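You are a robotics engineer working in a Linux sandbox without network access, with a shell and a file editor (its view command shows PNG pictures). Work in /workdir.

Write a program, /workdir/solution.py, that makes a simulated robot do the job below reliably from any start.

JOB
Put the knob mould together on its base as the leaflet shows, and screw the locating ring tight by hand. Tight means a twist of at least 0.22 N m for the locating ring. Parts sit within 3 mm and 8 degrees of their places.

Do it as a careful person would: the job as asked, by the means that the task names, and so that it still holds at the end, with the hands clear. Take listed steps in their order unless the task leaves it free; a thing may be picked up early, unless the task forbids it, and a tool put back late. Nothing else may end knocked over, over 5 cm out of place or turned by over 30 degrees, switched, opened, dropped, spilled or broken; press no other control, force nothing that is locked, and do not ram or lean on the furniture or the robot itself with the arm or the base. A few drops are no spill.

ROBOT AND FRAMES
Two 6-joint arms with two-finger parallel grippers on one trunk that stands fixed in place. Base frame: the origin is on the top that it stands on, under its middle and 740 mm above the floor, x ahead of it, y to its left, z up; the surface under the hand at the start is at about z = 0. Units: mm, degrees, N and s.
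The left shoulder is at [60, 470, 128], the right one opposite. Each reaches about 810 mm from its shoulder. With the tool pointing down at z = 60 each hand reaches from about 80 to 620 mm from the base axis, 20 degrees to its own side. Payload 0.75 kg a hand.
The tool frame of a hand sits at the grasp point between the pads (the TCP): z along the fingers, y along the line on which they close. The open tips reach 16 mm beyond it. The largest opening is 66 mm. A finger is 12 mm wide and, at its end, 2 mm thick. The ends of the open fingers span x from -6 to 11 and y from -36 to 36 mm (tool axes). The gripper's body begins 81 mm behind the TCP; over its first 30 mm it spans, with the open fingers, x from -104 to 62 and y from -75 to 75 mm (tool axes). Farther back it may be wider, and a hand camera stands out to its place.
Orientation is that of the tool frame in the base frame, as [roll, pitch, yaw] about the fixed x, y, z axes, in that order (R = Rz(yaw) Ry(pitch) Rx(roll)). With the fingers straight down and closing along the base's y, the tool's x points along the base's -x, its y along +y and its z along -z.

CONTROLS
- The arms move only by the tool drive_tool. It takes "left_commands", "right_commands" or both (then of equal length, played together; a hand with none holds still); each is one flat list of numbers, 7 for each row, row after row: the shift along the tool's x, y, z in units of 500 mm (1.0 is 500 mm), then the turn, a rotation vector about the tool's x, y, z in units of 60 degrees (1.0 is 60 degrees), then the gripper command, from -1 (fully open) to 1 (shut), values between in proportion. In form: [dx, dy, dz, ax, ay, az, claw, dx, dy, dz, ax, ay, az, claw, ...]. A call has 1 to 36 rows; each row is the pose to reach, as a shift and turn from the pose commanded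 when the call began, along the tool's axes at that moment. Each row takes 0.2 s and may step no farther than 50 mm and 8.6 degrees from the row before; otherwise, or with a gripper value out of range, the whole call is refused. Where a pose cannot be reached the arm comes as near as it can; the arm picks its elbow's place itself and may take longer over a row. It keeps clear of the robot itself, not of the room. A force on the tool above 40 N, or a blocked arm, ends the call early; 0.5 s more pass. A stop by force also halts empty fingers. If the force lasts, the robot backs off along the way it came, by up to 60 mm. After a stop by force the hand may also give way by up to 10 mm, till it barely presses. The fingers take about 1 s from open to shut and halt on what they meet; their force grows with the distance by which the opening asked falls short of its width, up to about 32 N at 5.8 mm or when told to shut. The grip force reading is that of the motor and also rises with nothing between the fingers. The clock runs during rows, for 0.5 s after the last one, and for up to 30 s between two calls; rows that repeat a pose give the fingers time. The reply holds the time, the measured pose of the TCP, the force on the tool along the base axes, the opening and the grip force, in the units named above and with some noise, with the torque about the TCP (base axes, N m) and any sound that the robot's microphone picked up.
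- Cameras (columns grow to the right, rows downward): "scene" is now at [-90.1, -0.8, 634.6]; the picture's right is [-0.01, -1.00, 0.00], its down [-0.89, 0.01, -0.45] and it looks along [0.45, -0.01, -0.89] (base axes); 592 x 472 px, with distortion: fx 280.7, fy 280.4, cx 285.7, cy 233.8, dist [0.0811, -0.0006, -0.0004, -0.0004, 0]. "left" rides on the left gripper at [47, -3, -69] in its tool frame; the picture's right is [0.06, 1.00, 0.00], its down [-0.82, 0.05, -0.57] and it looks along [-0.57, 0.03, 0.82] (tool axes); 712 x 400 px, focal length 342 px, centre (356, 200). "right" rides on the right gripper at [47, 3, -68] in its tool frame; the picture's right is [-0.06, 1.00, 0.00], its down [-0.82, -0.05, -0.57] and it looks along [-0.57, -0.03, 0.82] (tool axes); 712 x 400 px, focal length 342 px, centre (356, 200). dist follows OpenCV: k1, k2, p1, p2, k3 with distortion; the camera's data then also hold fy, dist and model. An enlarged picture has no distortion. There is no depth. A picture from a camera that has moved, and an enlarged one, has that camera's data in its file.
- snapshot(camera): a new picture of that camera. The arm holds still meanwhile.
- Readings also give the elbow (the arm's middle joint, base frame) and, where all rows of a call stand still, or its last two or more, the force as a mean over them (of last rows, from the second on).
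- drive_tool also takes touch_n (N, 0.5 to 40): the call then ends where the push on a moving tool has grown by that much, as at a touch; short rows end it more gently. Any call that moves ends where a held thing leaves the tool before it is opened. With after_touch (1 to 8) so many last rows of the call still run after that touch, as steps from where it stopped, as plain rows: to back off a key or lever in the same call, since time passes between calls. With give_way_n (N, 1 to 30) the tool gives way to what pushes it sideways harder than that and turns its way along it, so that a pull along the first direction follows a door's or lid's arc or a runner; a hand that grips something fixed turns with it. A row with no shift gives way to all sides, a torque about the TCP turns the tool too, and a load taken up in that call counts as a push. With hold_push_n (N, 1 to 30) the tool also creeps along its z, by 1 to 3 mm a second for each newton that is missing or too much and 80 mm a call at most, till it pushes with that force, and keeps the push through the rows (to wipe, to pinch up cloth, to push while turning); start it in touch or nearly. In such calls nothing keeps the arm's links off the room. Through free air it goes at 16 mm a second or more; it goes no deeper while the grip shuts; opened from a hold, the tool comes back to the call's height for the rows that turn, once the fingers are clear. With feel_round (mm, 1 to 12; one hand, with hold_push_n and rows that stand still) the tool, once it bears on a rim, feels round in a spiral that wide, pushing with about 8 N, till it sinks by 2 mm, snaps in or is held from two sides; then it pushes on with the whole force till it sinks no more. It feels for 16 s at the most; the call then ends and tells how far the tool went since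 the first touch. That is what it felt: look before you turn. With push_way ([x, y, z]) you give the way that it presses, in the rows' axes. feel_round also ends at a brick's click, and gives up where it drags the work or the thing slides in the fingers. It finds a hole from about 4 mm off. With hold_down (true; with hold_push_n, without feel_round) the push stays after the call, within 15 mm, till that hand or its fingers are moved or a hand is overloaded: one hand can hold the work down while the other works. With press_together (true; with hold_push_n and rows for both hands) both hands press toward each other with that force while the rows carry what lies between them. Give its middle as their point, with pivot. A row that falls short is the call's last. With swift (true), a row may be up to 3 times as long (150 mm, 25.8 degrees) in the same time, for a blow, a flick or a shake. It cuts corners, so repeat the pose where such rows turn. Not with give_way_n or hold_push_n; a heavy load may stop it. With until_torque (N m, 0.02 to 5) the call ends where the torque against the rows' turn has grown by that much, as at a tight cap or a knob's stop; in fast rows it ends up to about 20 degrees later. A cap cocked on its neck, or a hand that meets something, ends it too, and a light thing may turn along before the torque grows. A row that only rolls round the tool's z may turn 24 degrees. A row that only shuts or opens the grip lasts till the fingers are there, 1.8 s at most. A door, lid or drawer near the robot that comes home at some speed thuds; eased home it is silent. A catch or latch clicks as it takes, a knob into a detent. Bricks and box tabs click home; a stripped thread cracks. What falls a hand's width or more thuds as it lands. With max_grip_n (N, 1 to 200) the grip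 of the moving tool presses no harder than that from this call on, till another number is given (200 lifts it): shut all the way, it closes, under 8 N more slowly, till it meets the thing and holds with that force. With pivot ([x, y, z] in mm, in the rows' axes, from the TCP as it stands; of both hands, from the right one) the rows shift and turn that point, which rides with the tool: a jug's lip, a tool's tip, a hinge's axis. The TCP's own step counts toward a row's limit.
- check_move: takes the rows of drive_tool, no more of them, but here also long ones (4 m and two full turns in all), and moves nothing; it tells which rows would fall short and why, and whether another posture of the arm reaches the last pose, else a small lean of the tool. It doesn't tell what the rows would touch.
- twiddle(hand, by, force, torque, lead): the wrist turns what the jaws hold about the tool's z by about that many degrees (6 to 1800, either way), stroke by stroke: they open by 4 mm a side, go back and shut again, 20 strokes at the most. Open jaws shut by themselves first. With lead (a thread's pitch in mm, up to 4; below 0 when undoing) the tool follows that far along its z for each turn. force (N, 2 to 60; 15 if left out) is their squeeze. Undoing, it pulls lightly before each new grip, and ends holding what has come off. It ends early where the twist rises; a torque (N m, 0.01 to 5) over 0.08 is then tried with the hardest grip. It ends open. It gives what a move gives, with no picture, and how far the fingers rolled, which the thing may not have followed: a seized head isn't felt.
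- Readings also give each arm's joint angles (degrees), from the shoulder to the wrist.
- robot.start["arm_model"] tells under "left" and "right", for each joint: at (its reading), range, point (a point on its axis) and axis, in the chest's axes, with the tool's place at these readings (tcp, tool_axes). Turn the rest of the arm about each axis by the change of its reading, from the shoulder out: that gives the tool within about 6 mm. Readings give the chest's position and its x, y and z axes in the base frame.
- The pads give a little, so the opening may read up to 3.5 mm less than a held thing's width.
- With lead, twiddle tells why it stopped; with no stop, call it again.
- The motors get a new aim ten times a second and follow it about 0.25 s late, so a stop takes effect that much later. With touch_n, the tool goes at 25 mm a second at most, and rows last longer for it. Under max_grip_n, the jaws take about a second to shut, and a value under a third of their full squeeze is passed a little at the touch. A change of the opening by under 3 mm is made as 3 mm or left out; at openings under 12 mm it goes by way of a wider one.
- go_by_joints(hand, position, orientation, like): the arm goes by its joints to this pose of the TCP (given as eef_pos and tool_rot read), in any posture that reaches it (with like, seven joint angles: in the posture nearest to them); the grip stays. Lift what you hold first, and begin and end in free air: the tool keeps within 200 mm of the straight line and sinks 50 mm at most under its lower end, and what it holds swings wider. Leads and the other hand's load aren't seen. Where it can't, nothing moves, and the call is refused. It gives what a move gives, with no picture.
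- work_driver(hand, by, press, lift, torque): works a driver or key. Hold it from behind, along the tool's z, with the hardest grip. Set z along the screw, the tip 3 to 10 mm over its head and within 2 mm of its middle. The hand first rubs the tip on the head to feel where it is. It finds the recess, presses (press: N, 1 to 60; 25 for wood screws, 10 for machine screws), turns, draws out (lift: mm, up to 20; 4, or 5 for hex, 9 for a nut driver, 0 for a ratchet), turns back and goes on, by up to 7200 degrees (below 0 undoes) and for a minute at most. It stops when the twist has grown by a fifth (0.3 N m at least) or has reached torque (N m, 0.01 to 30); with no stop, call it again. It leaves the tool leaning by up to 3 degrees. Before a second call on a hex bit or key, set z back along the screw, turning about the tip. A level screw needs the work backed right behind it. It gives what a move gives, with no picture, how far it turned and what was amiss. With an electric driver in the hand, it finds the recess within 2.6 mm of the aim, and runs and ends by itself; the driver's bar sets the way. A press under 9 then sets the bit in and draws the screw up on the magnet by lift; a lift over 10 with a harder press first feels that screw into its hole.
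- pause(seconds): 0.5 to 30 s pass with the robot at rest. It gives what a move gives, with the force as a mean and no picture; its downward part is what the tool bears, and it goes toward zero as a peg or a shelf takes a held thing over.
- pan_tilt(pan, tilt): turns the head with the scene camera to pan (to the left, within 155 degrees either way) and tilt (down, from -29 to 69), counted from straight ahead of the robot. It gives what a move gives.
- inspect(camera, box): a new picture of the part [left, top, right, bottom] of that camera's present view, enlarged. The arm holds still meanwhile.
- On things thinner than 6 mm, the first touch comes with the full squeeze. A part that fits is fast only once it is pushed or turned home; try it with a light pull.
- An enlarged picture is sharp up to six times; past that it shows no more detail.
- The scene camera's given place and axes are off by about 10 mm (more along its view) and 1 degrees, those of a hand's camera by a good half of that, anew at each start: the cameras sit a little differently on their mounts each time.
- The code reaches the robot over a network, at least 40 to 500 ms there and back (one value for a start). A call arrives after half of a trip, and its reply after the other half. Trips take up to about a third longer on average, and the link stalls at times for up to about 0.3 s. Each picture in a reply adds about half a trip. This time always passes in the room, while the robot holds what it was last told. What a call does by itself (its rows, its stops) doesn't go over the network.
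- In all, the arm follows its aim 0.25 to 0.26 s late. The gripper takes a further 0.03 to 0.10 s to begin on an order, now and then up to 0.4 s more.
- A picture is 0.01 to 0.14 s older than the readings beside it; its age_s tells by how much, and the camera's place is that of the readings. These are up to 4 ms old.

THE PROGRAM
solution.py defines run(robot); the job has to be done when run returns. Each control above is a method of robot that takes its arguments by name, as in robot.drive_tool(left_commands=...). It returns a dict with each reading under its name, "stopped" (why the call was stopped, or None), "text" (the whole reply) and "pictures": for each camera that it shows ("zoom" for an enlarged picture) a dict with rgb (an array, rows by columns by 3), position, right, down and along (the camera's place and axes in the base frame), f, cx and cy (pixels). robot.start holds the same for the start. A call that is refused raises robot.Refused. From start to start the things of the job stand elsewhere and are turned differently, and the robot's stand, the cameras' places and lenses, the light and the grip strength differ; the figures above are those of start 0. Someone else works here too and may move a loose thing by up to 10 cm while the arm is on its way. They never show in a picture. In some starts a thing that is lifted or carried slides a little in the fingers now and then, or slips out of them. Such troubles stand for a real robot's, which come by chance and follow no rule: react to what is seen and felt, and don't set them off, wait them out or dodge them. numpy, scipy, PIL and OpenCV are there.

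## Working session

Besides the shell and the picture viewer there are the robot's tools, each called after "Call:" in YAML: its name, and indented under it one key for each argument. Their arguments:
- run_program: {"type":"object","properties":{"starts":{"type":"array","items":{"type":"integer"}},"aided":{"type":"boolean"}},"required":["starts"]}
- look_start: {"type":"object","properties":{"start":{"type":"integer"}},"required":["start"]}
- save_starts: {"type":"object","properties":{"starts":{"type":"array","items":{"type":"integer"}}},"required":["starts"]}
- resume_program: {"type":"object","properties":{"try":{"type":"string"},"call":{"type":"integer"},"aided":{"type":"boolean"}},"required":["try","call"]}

Start 0 reads:
clock: 0.0
left_eef_pos: [352.2, 39.0, 217.4]
left_tool_rot: [179.2, -0.4, 179.9]
left_ft_force: [0.0, 0.7, -0.5]
left_ft_torque: [-0.01, 0.04, 0.0]
left_width: 66.0
left_gripper_force: 0.0
left_joint angles: [55.9, 40.9, 0.0, 29.4, 0.0, 110.6, 55.7]
left_elbow: [196.0, 270.0, 315.9]
right_eef_pos: [280.9, -215.9, 306.7]
right_tool_rot: [-179.5, -0.3, -179.9]
right_ft_force: [-1.0, 0.2, 0.1]
right_ft_torque: [0.03, 0.03, 0.02]
right_width: 66.0
right_gripper_force: 0.1
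right_joint angles: [49.0, -2.0, 0.0, 77.3, -0.1, 105.4, 48.9]
right_elbow: [91.9, -432.9, 430.1]
chest position: [0.0, -0.3, 128.1]
chest axes: [[1.0, -0.0004, 0.0], [0.0004, 1.0, 0.0], [0.0, 0.0, 1.0]]
head pan, tilt: [-0.7, 63.1]
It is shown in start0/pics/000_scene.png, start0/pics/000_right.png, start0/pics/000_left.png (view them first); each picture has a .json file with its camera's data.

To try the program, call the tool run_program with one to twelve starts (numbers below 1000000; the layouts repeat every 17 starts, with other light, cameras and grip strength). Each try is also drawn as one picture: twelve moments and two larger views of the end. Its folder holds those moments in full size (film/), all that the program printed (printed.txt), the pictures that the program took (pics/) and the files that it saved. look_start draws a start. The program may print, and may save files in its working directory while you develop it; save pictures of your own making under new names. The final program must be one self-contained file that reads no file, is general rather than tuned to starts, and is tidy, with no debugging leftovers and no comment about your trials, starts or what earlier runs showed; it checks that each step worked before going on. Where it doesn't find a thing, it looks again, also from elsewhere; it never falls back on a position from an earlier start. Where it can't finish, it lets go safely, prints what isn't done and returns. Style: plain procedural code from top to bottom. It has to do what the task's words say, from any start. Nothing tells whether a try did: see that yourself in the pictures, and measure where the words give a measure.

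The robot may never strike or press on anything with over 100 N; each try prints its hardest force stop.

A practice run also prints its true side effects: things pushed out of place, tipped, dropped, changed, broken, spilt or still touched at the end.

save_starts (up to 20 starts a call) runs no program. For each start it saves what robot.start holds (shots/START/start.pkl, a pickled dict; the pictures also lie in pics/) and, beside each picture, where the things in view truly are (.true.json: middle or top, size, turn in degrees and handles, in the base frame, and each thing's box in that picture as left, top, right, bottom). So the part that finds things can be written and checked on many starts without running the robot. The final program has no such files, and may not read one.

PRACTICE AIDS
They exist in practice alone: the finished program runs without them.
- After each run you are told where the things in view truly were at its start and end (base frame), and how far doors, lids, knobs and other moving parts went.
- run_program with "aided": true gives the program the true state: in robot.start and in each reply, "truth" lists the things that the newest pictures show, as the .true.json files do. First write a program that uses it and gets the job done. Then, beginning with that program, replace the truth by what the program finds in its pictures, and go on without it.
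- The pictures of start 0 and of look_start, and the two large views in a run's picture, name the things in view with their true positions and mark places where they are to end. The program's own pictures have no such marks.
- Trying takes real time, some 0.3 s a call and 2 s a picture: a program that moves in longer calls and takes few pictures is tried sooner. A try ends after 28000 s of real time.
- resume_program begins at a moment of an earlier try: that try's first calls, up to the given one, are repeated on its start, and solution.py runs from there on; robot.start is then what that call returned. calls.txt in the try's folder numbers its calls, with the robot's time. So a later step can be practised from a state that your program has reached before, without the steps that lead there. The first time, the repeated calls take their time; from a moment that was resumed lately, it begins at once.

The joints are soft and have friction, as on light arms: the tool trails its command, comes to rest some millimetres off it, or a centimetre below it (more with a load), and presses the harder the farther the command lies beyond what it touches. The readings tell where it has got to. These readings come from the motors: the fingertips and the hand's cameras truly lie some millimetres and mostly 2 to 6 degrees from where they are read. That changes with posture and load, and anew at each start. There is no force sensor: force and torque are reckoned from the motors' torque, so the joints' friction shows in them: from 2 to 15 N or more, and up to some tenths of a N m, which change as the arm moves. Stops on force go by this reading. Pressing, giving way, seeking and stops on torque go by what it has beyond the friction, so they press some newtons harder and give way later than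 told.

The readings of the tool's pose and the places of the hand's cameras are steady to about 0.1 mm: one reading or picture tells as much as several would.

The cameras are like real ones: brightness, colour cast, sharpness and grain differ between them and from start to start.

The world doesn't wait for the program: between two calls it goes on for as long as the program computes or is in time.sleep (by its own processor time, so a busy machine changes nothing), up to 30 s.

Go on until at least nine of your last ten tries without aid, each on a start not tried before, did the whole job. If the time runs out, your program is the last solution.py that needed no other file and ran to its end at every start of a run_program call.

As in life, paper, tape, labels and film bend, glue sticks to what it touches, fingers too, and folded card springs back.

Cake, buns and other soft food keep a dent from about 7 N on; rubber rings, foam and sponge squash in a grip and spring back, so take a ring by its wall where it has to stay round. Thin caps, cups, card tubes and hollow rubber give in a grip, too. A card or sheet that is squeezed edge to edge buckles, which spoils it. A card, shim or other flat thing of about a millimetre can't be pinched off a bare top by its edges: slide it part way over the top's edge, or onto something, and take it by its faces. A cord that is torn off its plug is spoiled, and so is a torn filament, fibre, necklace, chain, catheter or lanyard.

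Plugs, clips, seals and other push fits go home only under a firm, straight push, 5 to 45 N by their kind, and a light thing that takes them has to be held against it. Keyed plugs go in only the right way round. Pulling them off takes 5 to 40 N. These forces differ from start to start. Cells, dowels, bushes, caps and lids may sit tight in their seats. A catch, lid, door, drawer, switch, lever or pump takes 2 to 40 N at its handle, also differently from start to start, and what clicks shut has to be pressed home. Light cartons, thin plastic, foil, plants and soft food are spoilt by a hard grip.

```bash
cd /workdir; ls -laR . | head -50; cat start0/pics/*.json; nproc; free -g; python3 --version
```

```text
.:
total 16
drwxr-xr-x  4 agent agent 4096 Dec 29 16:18 .
drwxr-xr-x 22 root  root  4096 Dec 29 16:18 ..
drwxr-xr-x  2 agent agent 4096 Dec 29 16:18 pics
drwxr-xr-x  3 agent agent 4096 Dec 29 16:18 start0

./pics:
total 8
drwxr-xr-x 2 agent agent 4096 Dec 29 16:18 .
drwxr-xr-x 4 agent agent 4096 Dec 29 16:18 ..

./start0:
total 12
drwxr-xr-x 3 agent agent 4096 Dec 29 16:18 .
drwxr-xr-x 4 agent agent 4096 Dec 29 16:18 ..
drwxr-xr-x 2 agent agent 4096 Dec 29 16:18 pics

./start0/pics:
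total 1100
drwxr-xr-x 2 agent agent   4096 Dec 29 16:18 .
drwxr-xr-x 3 agent agent   4096 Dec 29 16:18 ..
-rw-r--r-- 1 agent agent    192 Jan  1  1970 000_left.json
-rw-r--r-- 1 agent agent 346723 Jan  1  1970 000_left.png
-rw-r--r-- 1 agent agent    195 Jan  1  1970 000_right.json
-rw-r--r-- 1 agent agent 380880 Jan  1  1970 000_right.png
-rw-r--r-- 1 agent agent    274 Jan  1  1970 000_scene.json
-rw-r--r-- 1 agent agent 373598 Jan  1  1970 000_scene.png
{"position": [305.4, 35.4, 285.8], "right": [-0.0555, 0.9983, 0.0147], "down": [0.8208, 0.0373, 0.57], "along": [0.5685, 0.0437, -0.8216], "f": 342.1, "cx": 356.0, "cy": 200.0, "age_s": 0.091}{"position": [235.1, -212.1, 374.5], "right": [0.0607, 0.9981, -0.0089], "down": [0.8194, -0.0447, 0.5714], "along": [0.57, -0.042, -0.8206], "f": 342.1, "cx": 356.0, "cy": 200.0, "age_s": 0.114}{"position": [-90.1, -0.8, 634.6], "right": [-0.0123, -0.9999, 0.0], "down": [-0.8915, 0.011, -0.4529], "along": [0.4529, -0.0056, -0.8915], "f": 280.7, "cx": 285.7, "cy": 233.8, "fy": 280.4, "dist": [0.0811, -0.0006, -0.0004, -0.0004, 0], "model": "radial", "age_s": 0.107}2
               total        used        free      shared  buff/cache   available
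Mem:               3           0           3           0           0           3
Swap:              0           0           0
Python 3.13.15
```

View /workdir/start0/pics/000_scene.png

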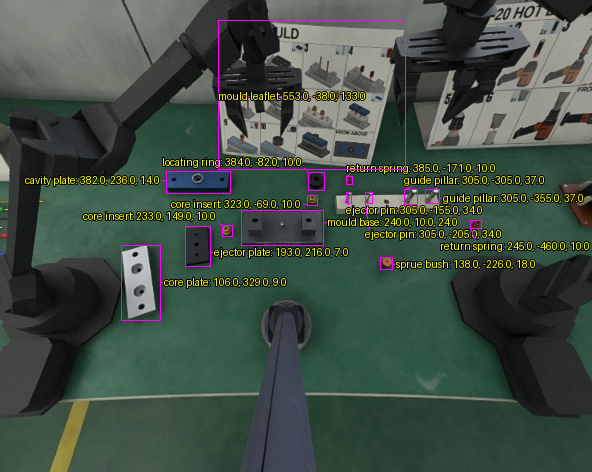

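View /workdir/start0/pics/000_right.png

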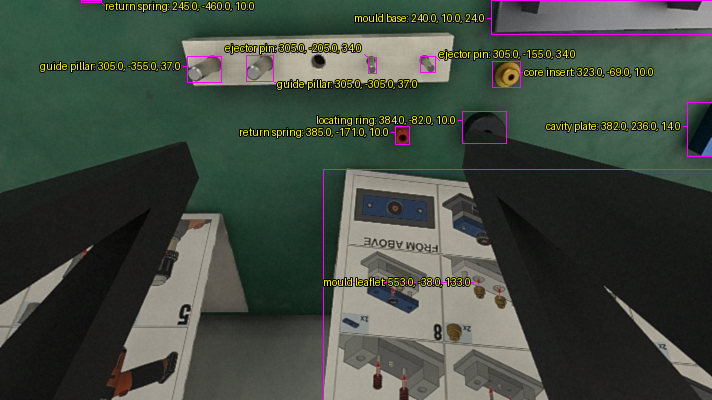

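View /workdir/start0/pics/000_left.png

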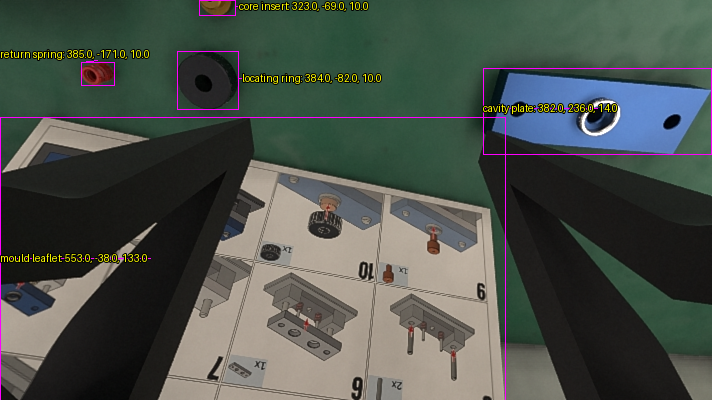

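Call:
save_starts:
  starts: [0,1,2,3,4,5,6,7,8,9,10,11,12,13,14,15,16]

```text
shots/0: start.pkl, pics/000_scene.true.json, pics/000_right.true.json, pics/000_left.true.json
shots/1: start.pkl, pics/000_scene.true.json, pics/000_right.true.json, pics/000_left.true.json
shots/2: start.pkl, pics/000_scene.true.json, pics/000_right.true.json, pics/000_left.true.json
shots/3: start.pkl, pics/000_scene.true.json, pics/000_right.true.json, pics/000_left.true.json
shots/4: start.pkl, pics/000_scene.true.json, pics/000_right.true.json, pics/000_left.true.json
shots/5: start.pkl, pics/000_scene.true.json, pics/000_right.true.json, pics/000_left.true.json
shots/6: start.pkl, pics/000_scene.true.json, pics/000_right.true.json, pics/000_left.true.json
shots/7: start.pkl, pics/000_scene.true.json, pics/000_right.true.json, pics/000_left.true.json
shots/8: start.pkl, pics/000_scene.true.json, pics/000_right.true.json, pics/000_left.true.json
shots/9: start.pkl, pics/000_scene.true.json, pics/000_right.true.json, pics/000_left.true.json
shots/10: start.pkl, pics/000_scene.true.json, pics/000_right.true.json, pics/000_left.true.json
shots/11: start.pkl, pics/000_scene.true.json, pics/000_right.true.json, pics/000_left.true.json
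shots/12: start.pkl, pics/000_scene.true.json, pics/000_right.true.json, pics/000_left.true.json
shots/13: start.pkl, pics/000_scene.true.json, pics/000_right.true.json, pics/000_left.true.json
shots/14: start.pkl, pics/000_scene.true.json, pics/000_right.true.json, pics/000_left.true.json
shots/15: start.pkl, pics/000_scene.true.json, pics/000_right.true.json, pics/000_left.true.json
shots/16: start.pkl, pics/000_scene.true.json, pics/000_right.true.json, pics/000_left.true.json
```

```bash
cd /workdir; ls -R shots | head -40; python3 -c "
import pickle,pprint,numpy as np
d=pickle.load(open('shots/0/start.pkl','rb'))
for k,v in d.items():
    if k=='pictures':
        for c,p in v.items(): print(c,{a:(b.shape if hasattr(b,'shape') and b.size>10 else b) for a,b in p.items()})
    else: print(k,repr(v))
"; cat shots/0/pics/*scene*.true.json; pip list 2>/dev/null
```

```text
shots:
0
1
10
11
12
13
14
15
16
2
3
4
5
6
7
8
9

shots/0:
pics
start.pkl

shots/0/pics:
000_left.json
000_left.png
000_left.true.json
000_right.json
000_right.png
000_right.true.json
000_scene.json
000_scene.png
000_scene.true.json

shots/1:
pics
start.pkl

shots/1/pics:
000_left.json
stopped None
text 'clock: 0.0\nleft_eef_pos: [352.2, 39.0, 217.4]\nleft_tool_rot: [179.2, -0.4, 179.9]\nleft_ft_force: [0.0, 0.7, -0.5]\nleft_ft_torque: [-0.01, 0.04, 0.0]\nleft_width: 66.0\nleft_gripper_force: 0.0\nleft_joint angles: [55.9, 40.9, 0.0, 29.4, 0.0, 110.6, 55.7]\nleft_elbow: [196.0, 270.0, 315.9]\nright_eef_pos: [280.9, -215.9, 306.7]\nright_tool_rot: [-179.5, -0.3, -179.9]\nright_ft_force: [-1.0, 0.2, 0.1]\nright_ft_torque: [0.03, 0.03, 0.02]\nright_width: 66.0\nright_gripper_force: 0.1\nright_joint angles: [49.0, -2.0, 0.0, 77.3, -0.1, 105.4, 48.9]\nright_elbow: [91.9, -432.9, 430.1]\nchest position: [0.0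, -0.3, 128.1]\nchest axes: [[1.0, -0.0004, 0.0], [0.0004, 1.0, 0.0], [0.0, 0.0, 1.0]]\nhead pan, tilt: [-0.7, 63.1]'
clock 0.0
left_eef_pos [352.2, 39.0, 217.4]
left_tool_rot [179.2, -0.4, 179.9]
left_ft_force [0.0, 0.7, -0.5]
left_ft_torque [-0.01, 0.04, 0.0]
left_width 66.0
left_gripper_force 0.0
left_joint angles [55.9, 40.9, 0.0, 29.4, 0.0, 110.6, 55.7]
left_elbow [196.0, 270.0, 315.9]
right_eef_pos [280.9, -215.9, 306.7]
right_tool_rot [-179.5, -0.3, -179.9]
right_ft_force [-1.0, 0.2, 0.1]
right_ft_torque [0.03, 0.03, 0.02]
right_width 66.0
right_gripper_force 0.1
right_joint angles [49.0, -2.0, 0.0, 77.3, -0.1, 105.4, 48.9]
right_elbow [91.9, -432.9, 430.1]
chest position [0.0, -0.3, 128.1]
chest axes [[1.0, -0.0004, 0.0], [0.0004, 1.0, 0.0], [0.0, 0.0, 1.0]]
head pan, tilt [-0.7, 63.1]
scene {'position': array([-90.1,  -0.8, 634.6]), 'right': array([-0.0123, -0.9999,  0.    ]), 'down': array([-0.8915,  0.011 , -0.4529]), 'along': array([ 0.4529, -0.0056, -0.8915]), 'f': 280.7, 'cx': 285.7, 'cy': 233.8, 'fy': 280.4, 'dist': array([ 0.0811, -0.0006, -0.0004, -0.0004,  0.    ]), 'model': 'radial', 'age_s': 0.107, 'rgb': (472, 592, 3)}
right {'position': array([ 235.1, -212.1,  374.5]), 'right': array([ 0.0607,  0.9981, -0.0089]), 'down': array([ 0.8194, -0.0447,  0.5714]), 'along': array([ 0.57  , -0.042 , -0.8206]), 'f': 342.1, 'cx': 356.0, 'cy': 200.0, 'age_s': 0.114, 'rgb': (400, 712, 3)}
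left {'position': array([305.4,  35.4, 285.8]), 'right': array([-0.0555,  0.9983,  0.0147]), 'down': array([0.8208, 0.0373, 0.57  ]), 'along': array([ 0.5685,  0.0437, -0.8216]), 'f': 342.1, 'cx': 356.0, 'cy': 200.0, 'age_s': 0.091, 'rgb': (400, 712, 3)}
arm_model {'left': {'at': [55.86, 40.9, 0.01, 29.38, -0.04, 110.64, 55.7], 'range': [[-175.0, 175.0], [-104.0, 70.0], [0.0, 0.0], [2.0, 178.0], [-175.0, 175.0], [-105.0, 126.0], [-175.0, 175.0]], 'point': [[60.0, 470.0, -48.0], [60.0, 470.0, 0.0], [60.0, 470.0, 0.0], [195.5, 270.2, 187.8], [301.2, 114.4, 255.3], [354.0, 36.4, 289.0], [353.1, 37.9, 184.3]], 'axis': [[0.0, 0.0, -1.0], [0.8276, 0.5613, 0.0], [0.0, 0.0, 0.0], [0.8276, 0.5613, 0.0], [-0.5284, 0.7791, -0.3374], [0.8275, 0.5614, 0.0006], [0.0086, -0.0137, 0.9999]], 'slides': [False, False, False, False, False, False, False], 'tcp': [352.4, 39.2, 89.3], 'tool_axes': [[-1.0, 0.0017, 0.0078], [0.0018, 0.9999, 0.0137], [-0.0078, 0.0137, -0.9999]]}, 'right': {'at': [49.0, -2.04, 0.0, 77.26, -0.05, 105.42, 48.85], 'range': [[-175.0, 175.0], [-104.0, 70.0], [0.0, 0.0], [2.0, 178.0], [-175.0, 175.0], [-105.0, 126.0], [-175.0, 175.0]], 'point': [[60.0, -470.0, -48.0], [60.0, -470.0, 0.0], [60.0, -470.0, 0.0], [92.0, -433.1, 302.0], [218.9, -287.2, 353.0], [282.3, -214.2, 378.5], [281.6, -215.2, 273.8]], 'axis': [[0.0, 0.0, 1.0], [-0.7547, 0.656, 0.0], [0.0, 0.0, 0.0], [-0.7547, 0.656, 0.0], [0.6343, 0.7298, 0.2551], [-0.7546, 0.6562, -0.0009], [-0.0067, -0.009, -0.9999]], 'slides': [False, False, False, False, False, False, False], 'tcp': [281.1, -216.0, 178.8], 'tool_axes': [[-1.0, -0.0015, 0.0059], [-0.0016, 1.0, -0.009], [-0.0059, -0.009, -0.9999]]}}
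{"time_s": 0.0, "things": [{"name": "ejector plate", "centre": [193.0, 216.0, 7.0], "size": [94.0, 54.0, 14.0], "yaw": 9.0, "tilt": 0, "foot_top_z": [0.0, 14.0], "box": [185, 226, 210, 266]}, {"name": "core plate", "centre": [106.0, 329.0, 9.0], "size": [160.0, 54.0, 18.0], "yaw": -161.0, "tilt": 0, "foot_top_z": [0.0, 18.0], "box": [121, 245, 160, 320]}, {"name": "cavity plate", "centre": [382.0, 236.0, 14.0], "size": [160.0, 54.0, 27.0], "yaw": -90.0, "tilt": 0, "foot_top_z": [0.0, 27.0], "box": [166, 171, 230, 193]}, {"name": "ejector pin", "centre": [305.0, -155.0, 34.0], "size": [6.0, 6.0, 60.0], "yaw": -90.0, "tilt": 0, "foot_top_z": [4.0, 64.0], "box": [346, 192, 351, 203]}, {"name": "guide pillar", "centre": [305.0, -305.0, 37.0], "size": [12.0, 12.0, 66.0], "yaw": -90.0, "tilt": 0, "foot_top_z": [4.0, 70.0], "box": [404, 189, 417, 204]}, {"name": "return spring", "centre": [385.0, -171.0, 10.0], "size": [15.0, 15.0, 19.0], "yaw": 83.0, "tilt": 0, "foot_top_z": [0.0, 19.0], "box": [346, 176, 352, 184]}, {"name": "core insert", "centre": [233.0, 149.0, 10.0], "size": [24.0, 24.0, 20.0], "yaw": -77.0, "tilt": 0, "foot_top_z": [0.0, 20.0], "box": [222, 225, 232, 236]}, {"name": "ejector pin", "centre": [305.0, -205.0, 34.0], "size": [6.0, 6.0, 60.0], "yaw": -90.0, "tilt": 0, "foot_top_z": [4.0, 64.0], "box": [365, 192, 372, 203]}, {"name": "guide pillar", "centre": [305.0, -355.0, 37.0], "size": [12.0, 12.0, 66.0], "yaw": -90.0, "tilt": 0, "foot_top_z": [4.0, 70.0], "box": [425, 189, 439, 203]}, {"name": "return spring", "centre": [245.0, -460.0, 10.0], "size": [15.0, 15.0, 19.0], "yaw": -128.0, "tilt": 0, "foot_top_z": [0.0, 19.0], "box": [470, 220, 481, 228]}, {"name": "core insert", "centre": [323.0, -69.0, 10.0], "size": [24.0, 24.0, 20.0], "yaw": -75.0, "tilt":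 0, "foot_top_z": [0.0, 20.0], "box": [307, 195, 317, 205]}, {"name": "sprue bush", "centre": [138.0, -226.0, 18.0], "size": [22.0, 22.0, 35.0], "yaw": -146.0, "tilt": 0, "foot_top_z": [0.0, 35.0], "box": [380, 257, 392, 269]}, {"name": "locating ring", "centre": [384.0, -82.0, 10.0], "size": [42.0, 42.0, 19.0], "yaw": -32.0, "tilt": 0, "foot_top_z": [0.0, 19.0], "box": [308, 172, 324, 190]}, {"name": "mould base", "centre": [240.0, 10.0, 24.0], "size": [200.0, 90.0, 48.0], "yaw": -90.0, "tilt": 0, "foot_top_z": [0.0, 48.0], "box": [241, 210, 323, 245]}, {"name": "mould leaflet", "centre": [553.0, -38.0, 133.0], "size": [420.0, 193.0, 265.0], "yaw": -98.0, "tilt": 0, "foot_top_z": [0.0, 265.0], "box": [218, 20, 405, 169]}]}
```

```bash
cd /workdir; python3 - <<'E'
import json,glob
for s in range(17):
    T={}
    d=json.load(open(f'shots/{s}/pics/000_scene.true.json'))
    print('--',s)
    print('; '.join(f"{t['name']} {t['centre'][0]:.0f},{t['centre'][1]:.0f} y{t['yaw']:.0f} {'x'.join(str(int(v)) for v in t['size'])}" for t in sorted(d['things'],key=lambda t:t['name'])))
E
python3 -c "
import cv2,scipy,numpy,PIL;print(cv2.__version__,scipy.__version__,numpy.__version__,PIL.__version__)
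import importlib
for m in ['torch','sklearn','matplotlib','mujoco','numba','skimage','jax']:
    try: importlib.import_module(m);print(m,'ok')
    except Exception as e: print(m,'no')
"; which gcc cc g++
python3 - <<'E'
from PIL import Image
import numpy as np
ims=[Image.open(f'/workdir/shots/{s}/pics/000_scene.png') for s in range(17)]
for k in range(3):
    W=Image.new('RGB',(592*3,472*2))
    for i,im in enumerate(ims[k*6:k*6+6]): W.paste(im,((i%3)*592,(i//3)*472))
    W.save(f'/tmp/m{k}.png')
E
```

```text
-- 0
cavity plate 382,236 y-90 160x54x27; core insert 233,149 y-77 24x24x20; core insert 323,-69 y-75 24x24x20; core plate 106,329 y-161 160x54x18; ejector pin 305,-155 y-90 6x6x60; ejector pin 305,-205 y-90 6x6x60; ejector plate 193,216 y9 94x54x14; guide pillar 305,-305 y-90 12x12x66; guide pillar 305,-355 y-90 12x12x66; locating ring 384,-82 y-32 42x42x19; mould base 240,10 y-90 200x90x48; mould leaflet 553,-38 y-98 420x193x265; return spring 385,-171 y83 15x15x19; return spring 245,-460 y-128 15x15x19; sprue bush 138,-226 y-146 22x22x35
-- 1
cavity plate 408,360 y-88 160x54x27; core insert 477,-143 y118 24x24x20; core insert 414,-351 y152 24x24x20; core plate 304,333 y-87 160x54x18; ejector pin 355,-55 y-90 6x6x60; ejector pin 355,-105 y-90 6x6x60; guide pillar 355,-205 y-90 12x12x66; guide pillar 355,-255 y-90 12x12x66; mould base 290,110 y-90 200x90x48; mould leaflet 605,179 y-93 420x193x265; return spring 296,-63 y111 15x15x19; sprue bush 375,220 y151 22x22x35
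-- 2
cavity plate 311,178 y76 160x54x27; core insert 430,-279 y-44 24x24x20; core plate 170,291 y87 160x54x18; ejector plate 29,249 y-64 94x54x14; hot end leaflet 538,-560 y-90 420x193x265; mould base 190,60 y-90 200x90x48; mould leaflet 507,45 y-96 420x193x265; sprue bush 339,-132 y-104 22x22x35; wide nozzle 250,-830 y-90 56x41x58
-- 3
cavity plate 393,70 y93 160x54x27; core plate 315,267 y-57 160x54x18; ejector pin 355,-105 y-90 6x6x60; ejector pin 355,-155 y-90 6x6x60; guide pillar 355,-255 y-90 12x12x66; guide pillar 355,-305 y-90 12x12x66; mould base 290,60 y-90 200x90x48; mould leaflet 567,142 y-98 420x193x265; return spring 440,-149 y148 15x15x19; sprue bush 532,-237 y60 22x22x35
-- 4
cavity plate 464,345 y-134 160x54x27; core insert 194,6 y169 24x24x20; core insert 366,-65 y-176 24x24x20; core plate 429,166 y-91 160x54x18; ejector pin 355,-155 y-90 6x6x60; ejector pin 355,-205 y-90 6x6x60; ejector plate 159,209 y105 94x54x14; guide pillar 355,-305 y-90 12x12x66; guide pillar 355,-355 y-90 12x12x66; hot end leaflet 638,-610 y-90 420x193x265; locating ring 269,-247 y-143 42x42x19; mould base 290,10 y-90 200x90x48; mould leaflet 575,-24 y-92 420x193x265; return spring 337,-409 y-169 15x15x19; return spring 284,-302 y-1 15x15x19; sprue bush 418,-177 y146 22x22x35
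-- 5
cavity plate 361,326 y-110 160x54x27; core insert 345,38 y174 24x24x20; hot end leaflet 588,-510 y-90 420x193x265; mould base 240,110 y-90 200x90x48; mould leaflet 544,13 y-86 420x193x265
-- 6
cavity plate 474,580 y84 160x54x27; core insert 319,-148 y61 24x24x20; core insert 291,130 y-88 24x24x20; core plate 238,602 y-19 160x54x18; ejector pin 355,95 y-90 6x6x60; ejector pin 355,45 y-90 6x6x60; guide pillar 355,-55 y-90 12x12x66; guide pillar 355,-105 y-90 12x12x66; hot end leaflet 639,-360 y-90 420x193x265; locating ring 447,117 y43 42x42x19; mould base 290,260 y-90 200x90x48; mould leaflet 605,255 y-87 420x193x265; return spring 439,274 y-71 15x15x19; sprue bush 466,-21 y33 22x22x35
-- 7
cavity plate 429,341 y160 160x54x27; core insert 148,-247 y-34 24x24x20; core insert 385,-413 y-71 24x24x20; core plate 253,241 y-94 160x54x18; ejector pin 305,-155 y-90 6x6x60; ejector pin 305,-205 y-90 6x6x60; ejector plate 143,299 y-75 94x54x14; guide pillar 305,-305 y-90 12x12x66; guide pillar 305,-355 y-90 12x12x66; hot end leaflet 588,-610 y-90 420x193x265; locating ring 407,-336 y144 42x42x19; mould base 240,10 y-90 200x90x48; mould leaflet 539,-9 y-91 420x193x265; return spring 30,78 y142 15x15x19; return spring 328,-56 y-156 15x15x19; sprue bush 244,-313 y-21 22x22x35
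-- 8
cavity plate 425,196 y-90 160x54x27; core plate 343,243 y-96 160x54x18; ejector pin 355,-205 y-90 6x6x60; ejector pin 355,-255 y-90 6x6x60; guide pillar 355,-355 y-90 12x12x66; guide pillar 355,-405 y-90 12x12x66; locating ring 262,-245 y-151 42x42x19; mould base 290,-40 y-90 200x90x48; mould leaflet 609,-81 y-94 420x193x265; sprue bush 297,-171 y-45 22x22x35
-- 9
cavity plate 482,292 y-160 160x54x27; core insert 352,-482 y-30 24x24x20; core plate 255,270 y89 160x54x18; ejector pin 355,-205 y-90 6x6x60; ejector pin 355,-255 y-90 6x6x60; guide pillar 355,-355 y-90 12x12x66; guide pillar 355,-405 y-90 12x12x66; locating ring 404,-292 y139 42x42x19; mould base 290,-40 y-90 200x90x48; mould leaflet 595,-32 y-91 420x193x265; return spring 509,-363 y175 15x15x19
-- 10
cavity plate 432,398 y37 160x54x27; core insert 512,-275 y97 24x24x20; ejector pin 355,-105 y-90 6x6x60; ejector pin 355,-155 y-90 6x6x60; guide pillar 355,-255 y-90 12x12x66; guide pillar 355,-305 y-90 12x12x66; locating ring 404,20 y45 42x42x19; mould base 290,60 y-90 200x90x48; mould leaflet 551,-19 y-90 420x193x265
-- 11
cavity plate 362,188 y-89 160x54x27; core insert 411,50 y64 24x24x20; core plate 254,352 y-91 160x54x18; locating ring 329,-83 y68 42x42x19; mould base 240,10 y-90 200x90x48; mould leaflet 551,47 y-92 420x193x265; return spring 362,-174 y135 15x15x19; sprue bush 473,-205 y-115 22x22x35
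-- 12
cavity plate 458,481 y-170 160x54x27; core plate 327,398 y-92 160x54x18; ejector pin 355,-5 y-90 6x6x60; ejector pin 355,-55 y-90 6x6x60; ejector plate 197,346 y22 94x54x14; guide pillar 355,-155 y-90 12x12x66; guide pillar 355,-205 y-90 12x12x66; hot end leaflet 639,-460 y-90 420x193x265; locating ring 470,-242 y64 42x42x19; mould base 290,160 y-90 200x90x48; mould leaflet 547,102 y-81 420x193x265; return spring 282,-131 y-136 15x15x19; sprue bush 370,36 y-155 22x22x35
-- 13
cavity plate 354,323 y-97 160x54x27; core insert 341,39 y-147 24x24x20; core plate 197,325 y-83 160x54x18; ejector pin 305,-105 y-90 6x6x60; ejector pin 305,-155 y-90 6x6x60; ejector plate 21,217 y137 94x54x14; guide pillar 305,-255 y-90 12x12x66; guide pillar 305,-305 y-90 12x12x66; locating ring 383,-165 y104 42x42x19; mould base 240,60 y-90 200x90x48; mould leaflet 565,3 y-86 420x193x265; return spring 394,-3 y-7 15x15x19
-- 14
cavity plate 523,367 y-7 160x54x27; core insert 396,86 y11 24x24x20; core plate 315,304 y40 160x54x18; ejector pin 355,-105 y-90 6x6x60; ejector pin 355,-155 y-90 6x6x60; guide pillar 355,-255 y-90 12x12x66; guide pillar 355,-305 y-90 12x12x66; mould base 290,60 y-90 200x90x48; mould leaflet 534,73 y-92 420x193x265; return spring 465,-235 y-31 15x15x19
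-- 15
cavity plate 479,407 y177 160x54x27; core insert 340,130 y145 24x24x20; core plate 289,330 y-68 160x54x18; hot end leaflet 589,-510 y-90 420x193x265; mould base 240,110 y-90 200x90x48; mould leaflet 531,136 y-100 420x193x265; screw-on guard 300,-780 y-90 62x62x55; stripped gun body 300,-715 y-90 202x72x134; wide nozzle 300,-780 y-90 56x41x58
-- 16
cavity plate 405,278 y79 160x54x27; core insert 442,-200 y-61 24x24x20; core plate 230,330 y40 160x54x18; ejector pin 355,-105 y-90 6x6x60; ejector pin 355,-155 y-90 6x6x60; ejector plate 164,158 y-113 94x54x14; guide pillar 355,-255 y-90 12x12x66; guide pillar 355,-305 y-90 12x12x66; mould base 290,60 y-90 200x90x48; mould leaflet 585,49 y-92 420x193x265
4.12.0 1.16.1 2.3.5 12.3.0
torch no
sklearn no
matplotlib no
mujoco ok
numba no
skimage no
jax nowhich: no gcc in (/usr/local/sbin:/usr/local/bin:/usr/sbin:/usr/bin:/sbin:/bin)
which: no cc in (/usr/local/sbin:/usr/local/bin:/usr/sbin:/usr/bin:/sbin:/bin)
which: no g++ in (/usr/local/sbin:/usr/local/bin:/usr/sbin:/usr/bin:/sbin:/bin)
```

View /tmp/m0.png

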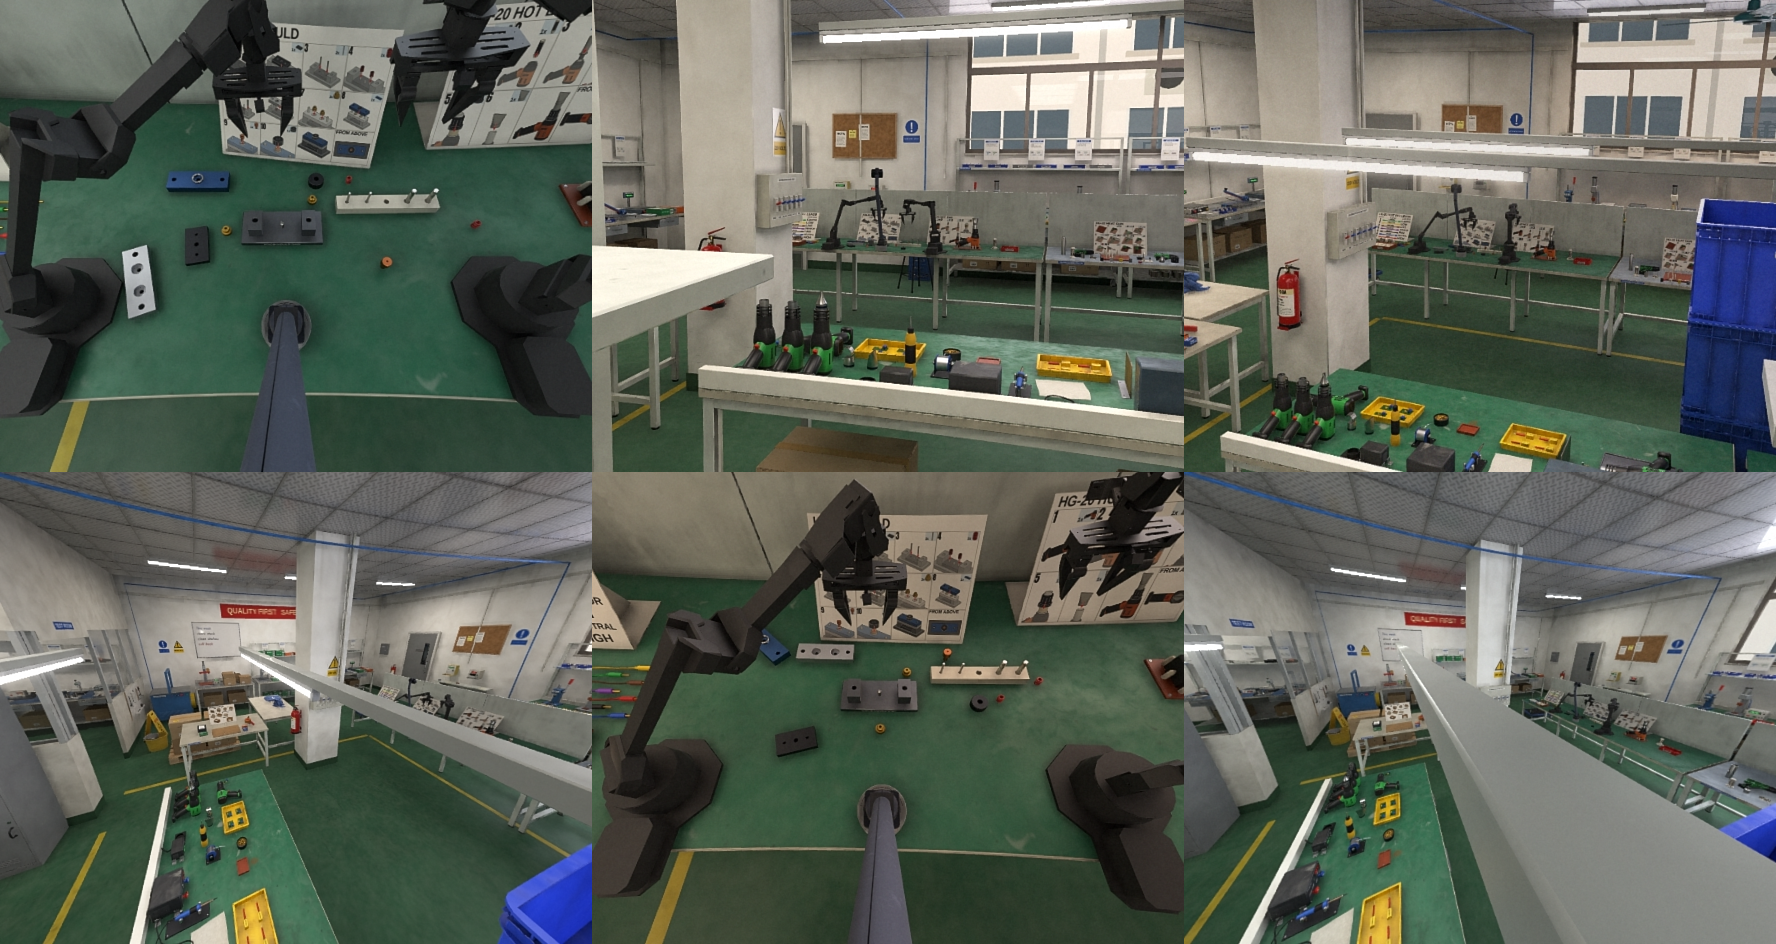

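```bash
cd /workdir; python3 - <<'E'
import pickle,json
for s in range(17):
    d=pickle.load(open(f'shots/{s}/start.pkl','rb'))
    print(s,list(d['pictures'].keys()) if 'pictures' in d else None, d['head pan, tilt'] if 'head pan, tilt' in d else None, d['left_eef_pos'],d['left_tool_rot'],d['right_eef_pos'],d['right_tool_rot'],d['chest position'])
    print('   ',open(f'shots/{s}/pics/000_scene.json').read())
E
ls shots/1/pics
```

```text
0 ['scene', 'right', 'left'] [-0.7, 63.1] [352.2, 39.0, 217.4] [179.2, -0.4, 179.9] [280.9, -215.9, 306.7] [-179.5, -0.3, -179.9] [0.0, -0.3, 128.1]
    {"position": [-90.1, -0.8, 634.6], "right": [-0.0123, -0.9999, 0.0], "down": [-0.8915, 0.011, -0.4529], "along": [0.4529, -0.0056, -0.8915], "f": 280.7, "cx": 285.7, "cy": 233.8, "fy": 280.4, "dist": [0.0811, -0.0006, -0.0004, -0.0004, 0], "model": "radial", "age_s": 0.107}
1 ['scene', 'right', 'left'] None [334.8, 117.0, 252.5] [179.4, -0.4, 179.9] [315.4, -160.4, 219.5] [-179.6, -0.4, -179.9] [-0.0, 0.1, 128.0]
    {"position": [-5415.8, -1471.2, 794.9], "right": [0.2649, -0.9643, 0.0], "down": [-0.1053, -0.0289, -0.994], "along": [0.9585, 0.2633, -0.1092], "f": 642.6, "cx": 285.7, "cy": 233.8, "fy": 641.9, "dist": [0.0811, -0.0006, -0.0004, -0.0004, 0], "model": "radial", "age_s": 0.038}
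2 ['scene', 'right', 'left'] None [289.2, 17.7, 218.2] [179.3, -0.4, 179.8] [378.5, -404.1, 275.4] [-179.8, -0.5, 180.0] [0.1, -0.1, 128.0]
    {"position": [-5623.9, -2243.3, 1514.6], "right": [0.3585, -0.9335, 0.0], "down": [-0.1968, -0.0756, -0.9775], "along": [0.9126, 0.3504, -0.2108], "f": 642.6, "cx": 285.7, "cy": 233.8, "fy": 641.9, "dist": [0.0811, -0.0006, -0.0004, -0.0004, 0], "model": "radial", "age_s": 0.025}
3 ['scene', 'right', 'left'] None [353.1, 31.4, 217.8] [179.3, -0.4, 179.9] [320.0, -269.9, 268.6] [-179.6, -0.4, -180.0] [-0.1, -0.1, 128.0]
    {"position": [-3152.5, -2297.0, 1497.6], "right": [0.9258, -0.3779, 0.0], "down": [-0.1349, -0.3304, -0.9341], "along": [0.353, 0.8649, -0.3569], "f": 208.5, "cx": 285.7, "cy": 233.8, "fy": 208.3, "dist": [0.0811, -0.0006, -0.0004, -0.0004, 0], "model": "radial", "age_s": 0.026}
4 ['scene', 'right', 'left'] [2.2, 60.3] [353.5, 31.0, 217.2] [179.2, -0.4, 179.9] [379.1, -375.6, 261.0] [-179.7, -0.5, 179.7] [0.1, 0.0, 128.0]
    {"position": [-86.3, 2.9, 638.1], "right": [0.038, -0.9993, 0.0], "down": [-0.8682, -0.033, -0.4951], "along": [0.4948, 0.0188, -0.8688], "f": 276.6, "cx": 285.7, "cy": 233.8, "fy": 276.3, "dist": [0.0811, -0.0006, -0.0004, -0.0004, 0], "model": "radial", "age_s": 0.034}
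5 ['scene', 'right', 'left'] None [343.2, 88.1, 219.0] [179.4, -0.4, 179.9] [379.8, -288.0, 253.4] [-179.6, -0.5, 179.9] [-0.1, 0.0, 128.0]
    {"position": [-2925.1, -2237.3, 1399.1], "right": [0.9319, -0.3627, 0.0], "down": [-0.1303, -0.3348, -0.9332], "along": [0.3385, 0.8697, -0.3593], "f": 185.8, "cx": 285.7, "cy": 233.8, "fy": 185.6, "dist": [0.0811, -0.0006, -0.0004, -0.0004, 0], "model": "radial", "age_s": 0.128}
6 ['scene', 'right', 'left'] None [348.8, 321.1, 288.2] [179.6, -0.4, 179.9] [351.3, -49.4, 218.3] [-179.4, -0.3, -180.0] [0.1, -0.0, 128.0]
    {"position": [-1513.5, -1818.2, 1584.8], "right": [0.9841, -0.1777, 0.0], "down": [-0.0902, -0.4993, -0.8617], "along": [0.1531, 0.848, -0.5073], "f": 184.6, "cx": 285.7, "cy": 233.8, "fy": 184.4, "dist": [0.0811, -0.0006, -0.0004, -0.0004, 0], "model": "radial", "age_s": 0.09}
7 ['scene', 'right', 'left'] [-2.5, 65.4] [290.2, 5.9, 217.8] [179.3, -0.3, 179.9] [385.6, -377.9, 286.5] [-179.9, -0.6, -179.8] [0.0, -0.0, 127.9]
    {"position": [-93.6, -2.9, 631.8], "right": [-0.0448, -0.999, 0.0], "down": [-0.9085, 0.0407, -0.4159], "along": [0.4154, -0.0186, -0.9094], "f": 239.2, "cx": 285.7, "cy": 233.8, "fy": 238.9, "dist": [0.0811, -0.0006, -0.0004, -0.0004, 0], "model": "radial", "age_s": 0.027}
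8 ['scene', 'right', 'left'] None [337.5, 108.3, 218.7] [179.4, -0.4, 179.9] [302.8, -183.8, 265.3] [-179.7, -0.3, -179.9] [0.1, -0.1, 128.0]
    {"position": [-3483.1, -2209.1, 1595.1], "right": [0.9122, -0.4098, 0.0], "down": [-0.1527, -0.3398, -0.928], "along": [0.3803, 0.8465, -0.3726], "f": 222.9, "cx": 285.7, "cy": 233.8, "fy": 222.6, "dist": [0.0811, -0.0006, -0.0004, -0.0004, 0], "model": "radial", "age_s": 0.034}
9 ['scene', 'right', 'left'] None [349.0, 62.5, 218.2] [179.3, -0.4, 179.9] [304.3, -287.8, 347.8] [-179.6, -0.3, 180.0] [-0.0, -0.0, 127.8]
    {"position": [-1840.0, -2688.6, 1438.7], "right": [0.9904, -0.1384, 0.0], "down": [-0.0524, -0.3749, -0.9256], "along": [0.1281, 0.9167, -0.3786], "f": 244.7, "cx": 285.7, "cy": 233.8, "fy": 244.4, "dist": [0.0811, -0.0006, -0.0004, -0.0004, 0], "model": "radial", "age_s": 0.066}
10 ['scene', 'right', 'left'] None [335.6, 114.0, 239.2] [179.4, -0.4, 179.9] [368.7, -198.3, 219.7] [-179.6, -0.5, -180.0] [0.1, 0.0, 127.8]
    {"position": [-2053.7, -2614.2, 1420.5], "right": [0.9841, -0.1778, 0.0], "down": [-0.0628, -0.3479, -0.9354], "along": [0.1663, 0.9205, -0.3535], "f": 239.1, "cx": 285.7, "cy": 233.8, "fy": 238.9, "dist": [0.0811, -0.0006, -0.0004, -0.0004, 0], "model": "radial", "age_s": 0.093}
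11 ['scene', 'right', 'left'] None [338.8, 103.6, 218.4] [179.4, -0.5, 179.9] [363.0, -206.6, 219.5] [-179.6, -0.6, 180.0] [-0.1, -0.0, 128.0]
    {"position": [-3254.8, -2260.3, 1433.6], "right": [0.9249, -0.3803, 0.0], "down": [-0.1305, -0.3175, -0.9392], "along": [0.3571, 0.8687, -0.3433], "f": 207.9, "cx": 285.7, "cy": 233.8, "fy": 207.7, "dist": [0.0811, -0.0006, -0.0004, -0.0004, 0], "model": "radial", "age_s": 0.115}
12 ['scene', 'right', 'left'] None [273.7, 96.2, 278.5] [179.5, -0.3, 179.8] [368.7, -197.0, 219.1] [-179.6, -0.6, -179.9] [0.1, -0.0, 128.0]
    {"position": [-2194.4, -3476.9, 1444.9], "right": [0.9948, -0.1023, 0.0], "down": [-0.029, -0.2821, -0.9589], "along": [0.0981, 0.9539, -0.2836], "f": 340.6, "cx": 285.7, "cy": 233.8, "fy": 340.2, "dist": [0.0811, -0.0006, -0.0004, -0.0004, 0], "model": "radial", "age_s": 0.041}
13 ['scene', 'right', 'left'] None [321.8, 147.7, 219.6] [179.4, -0.4, 179.9] [319.3, -153.7, 241.6] [-179.5, -0.3, 180.0] [0.0, 0.2, 128.0]
    {"position": [-1336.4, -3972.6, 1501.0], "right": [0.9981, 0.0613, 0.0], "down": [0.0168, -0.2729, -0.9619], "along": [-0.0589, 0.9601, -0.2734], "f": 428.6, "cx": 285.7, "cy": 233.8, "fy": 428.1, "dist": [0.0811, -0.0006, -0.0004, -0.0004, 0], "model": "radial", "age_s": 0.044}
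14 ['scene', 'right', 'left'] None [353.2, 30.1, 217.7] [179.3, -0.5, 179.8] [332.2, -253.9, 264.4] [-179.7, -0.5, 180.0] [-0.0, -0.0, 128.2]
    {"position": [-3229.5, -2289.2, 1228.6], "right": [0.922, -0.3871, 0.0], "down": [-0.1141, -0.2717, -0.9556], "along": [0.37, 0.8811, -0.2946], "f": 205.9, "cx": 285.7, "cy": 233.8, "fy": 205.7, "dist": [0.0811, -0.0006, -0.0004, -0.0004, 0], "model": "radial", "age_s": 0.046}
15 ['scene', 'right', 'left'] None [285.3, 306.3, 324.1] [179.7, -0.4, -180.0] [396.0, -469.9, 204.8] [-179.9, -0.5, -179.7] [-0.1, 0.0, 127.9]
    {"position": [-2692.6, -3197.8, 1350.3], "right": [0.9742, -0.2257, 0.0], "down": [-0.0611, -0.2637, -0.9627], "along": [0.2173, 0.9378, -0.2707], "f": 287.1, "cx": 285.7, "cy": 233.8, "fy": 286.8, "dist": [0.0811, -0.0006, -0.0004, -0.0004, 0], "model": "radial", "age_s": 0.121}
16 ['scene', 'right', 'left'] None [289.8, 13.2, 217.4] [179.2, -0.4, 179.9] [346.3, -234.8, 220.5] [-179.7, -0.4, -179.9] [0.2, 0.2, 128.0]
    {"position": [-5609.7, -1050.1, 1461.2], "right": [0.1809, -0.9835, 0.0], "down": [-0.2103, -0.0387, -0.9769], "along": [0.9607, 0.1768, -0.2139], "f": 642.6, "cx": 285.7, "cy": 233.8, "fy": 641.9, "dist": [0.0811, -0.0006, -0.0004, -0.0004, 0], "model": "radial", "age_s": 0.108}
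000_left.json
000_left.png
000_left.true.json
000_right.json
000_right.png
000_right.true.json
000_scene.json
000_scene.png
000_scene.true.json
```

View /tmp/m1.png

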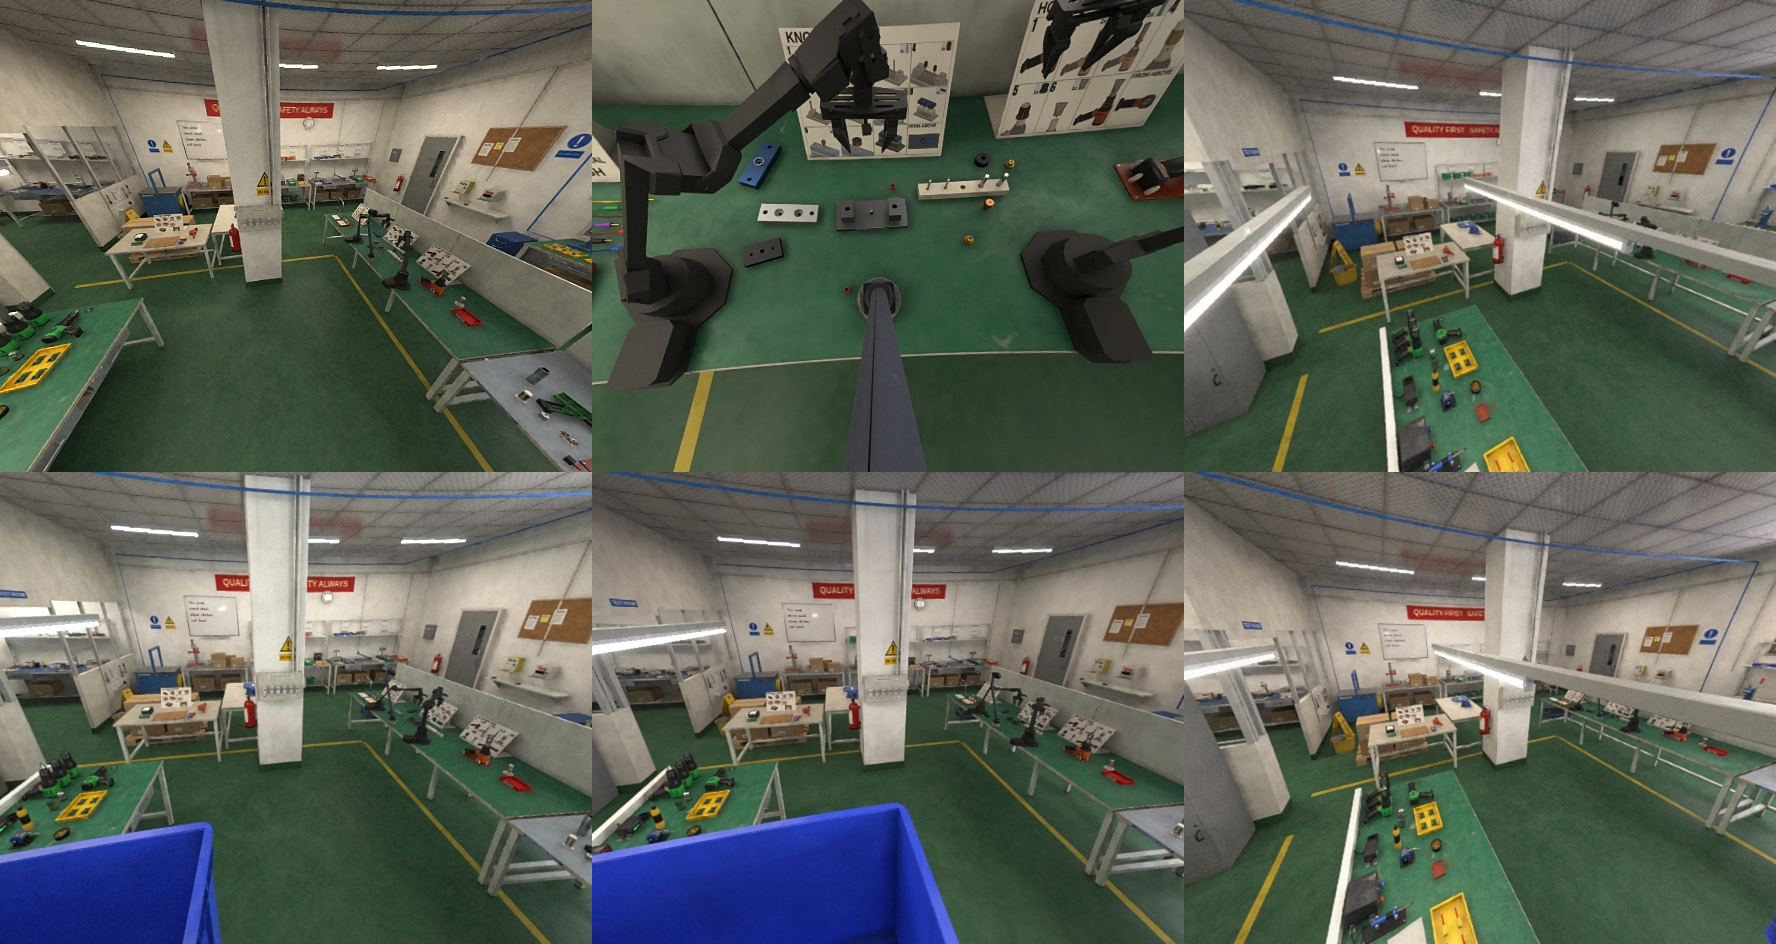

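```bash
mkdir -p /workdir/dev; cd /workdir; cat > dev/base.py <<'E'
import numpy as np, math, pickle, time
from scipy.spatial.transform import Rotation as Rot
def rpy(a): return Rot.from_euler('xyz',a,degrees=True).as_matrix()
def down(yaw): return rpy([180,0,180+yaw])
class Arm:
    def __init__(s,robot,side):
        s.r=robot;s.side=side
        st=robot.start
        s.p=np.array(st[side+'_eef_pos'],float);s.R=rpy(st[side+'_tool_rot']);s.g=-1.;s.last=st
    def rows(s,p,R,g,step=40,astep=8,n=None):
        d=s.R.T@(np.array(p,float)-s.p); rv=Rot.from_matrix(s.R.T@R).as_rotvec(degrees=True)
        if n is None: n=max(1,int(math.ceil(max(np.linalg.norm(d)/step,np.linalg.norm(rv)/astep))))
        out=[]
        for i in range(1,n+1): out+=list(d*i/n/500)+list(rv*i/n/60)+[g]
        return out
    def move(s,p,R=None,g=None,hold=0,step=40,astep=8,**kw):
        R=s.R if R is None else R; g=s.g if g is None else g
        rows=s.rows(p,R,g,step,astep); rows+=rows[-7:]*hold
        o=s.r.drive_tool(**{s.side+'_commands':[float(x) for x in rows]},**kw)
        s.p=np.array(p,float);s.R=R;s.g=g;s.last=o
        return o
    def meas(s): return np.array(s.last[s.side+'_eef_pos']),rpy(s.last[s.side+'_tool_rot'])
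E
cat dev/base.py > solution.py; cat >> solution.py <<'E'
def run(robot):
    L=Arm(robot,'left');R=Arm(robot,'right')
    o=L.move([300,300,300],down(0)); print(o['text']); print(o.keys(), o['pictures'].keys())
    o=R.move([300,-330,300],down(0)); print(o['text'])
    o=robot.inspect(camera='scene',box=[210,15,410,175]); print(o['text']); print(o['pictures'].keys())
    for b in ([215,35,310,110],[300,35,400,110],[215,100,310,170],[295,100,390,170],[235,195,335,255],[110,220,220,325],[160,160,240,205],[295,165,445,220]):
        o=robot.inspect(camera='scene',box=b)
    print({k:v for k,v in o['pictures']['zoom'].items() if k!='rgb'},o['pictures']['zoom']['rgb'].shape)
E
```

```text
(no output)
```

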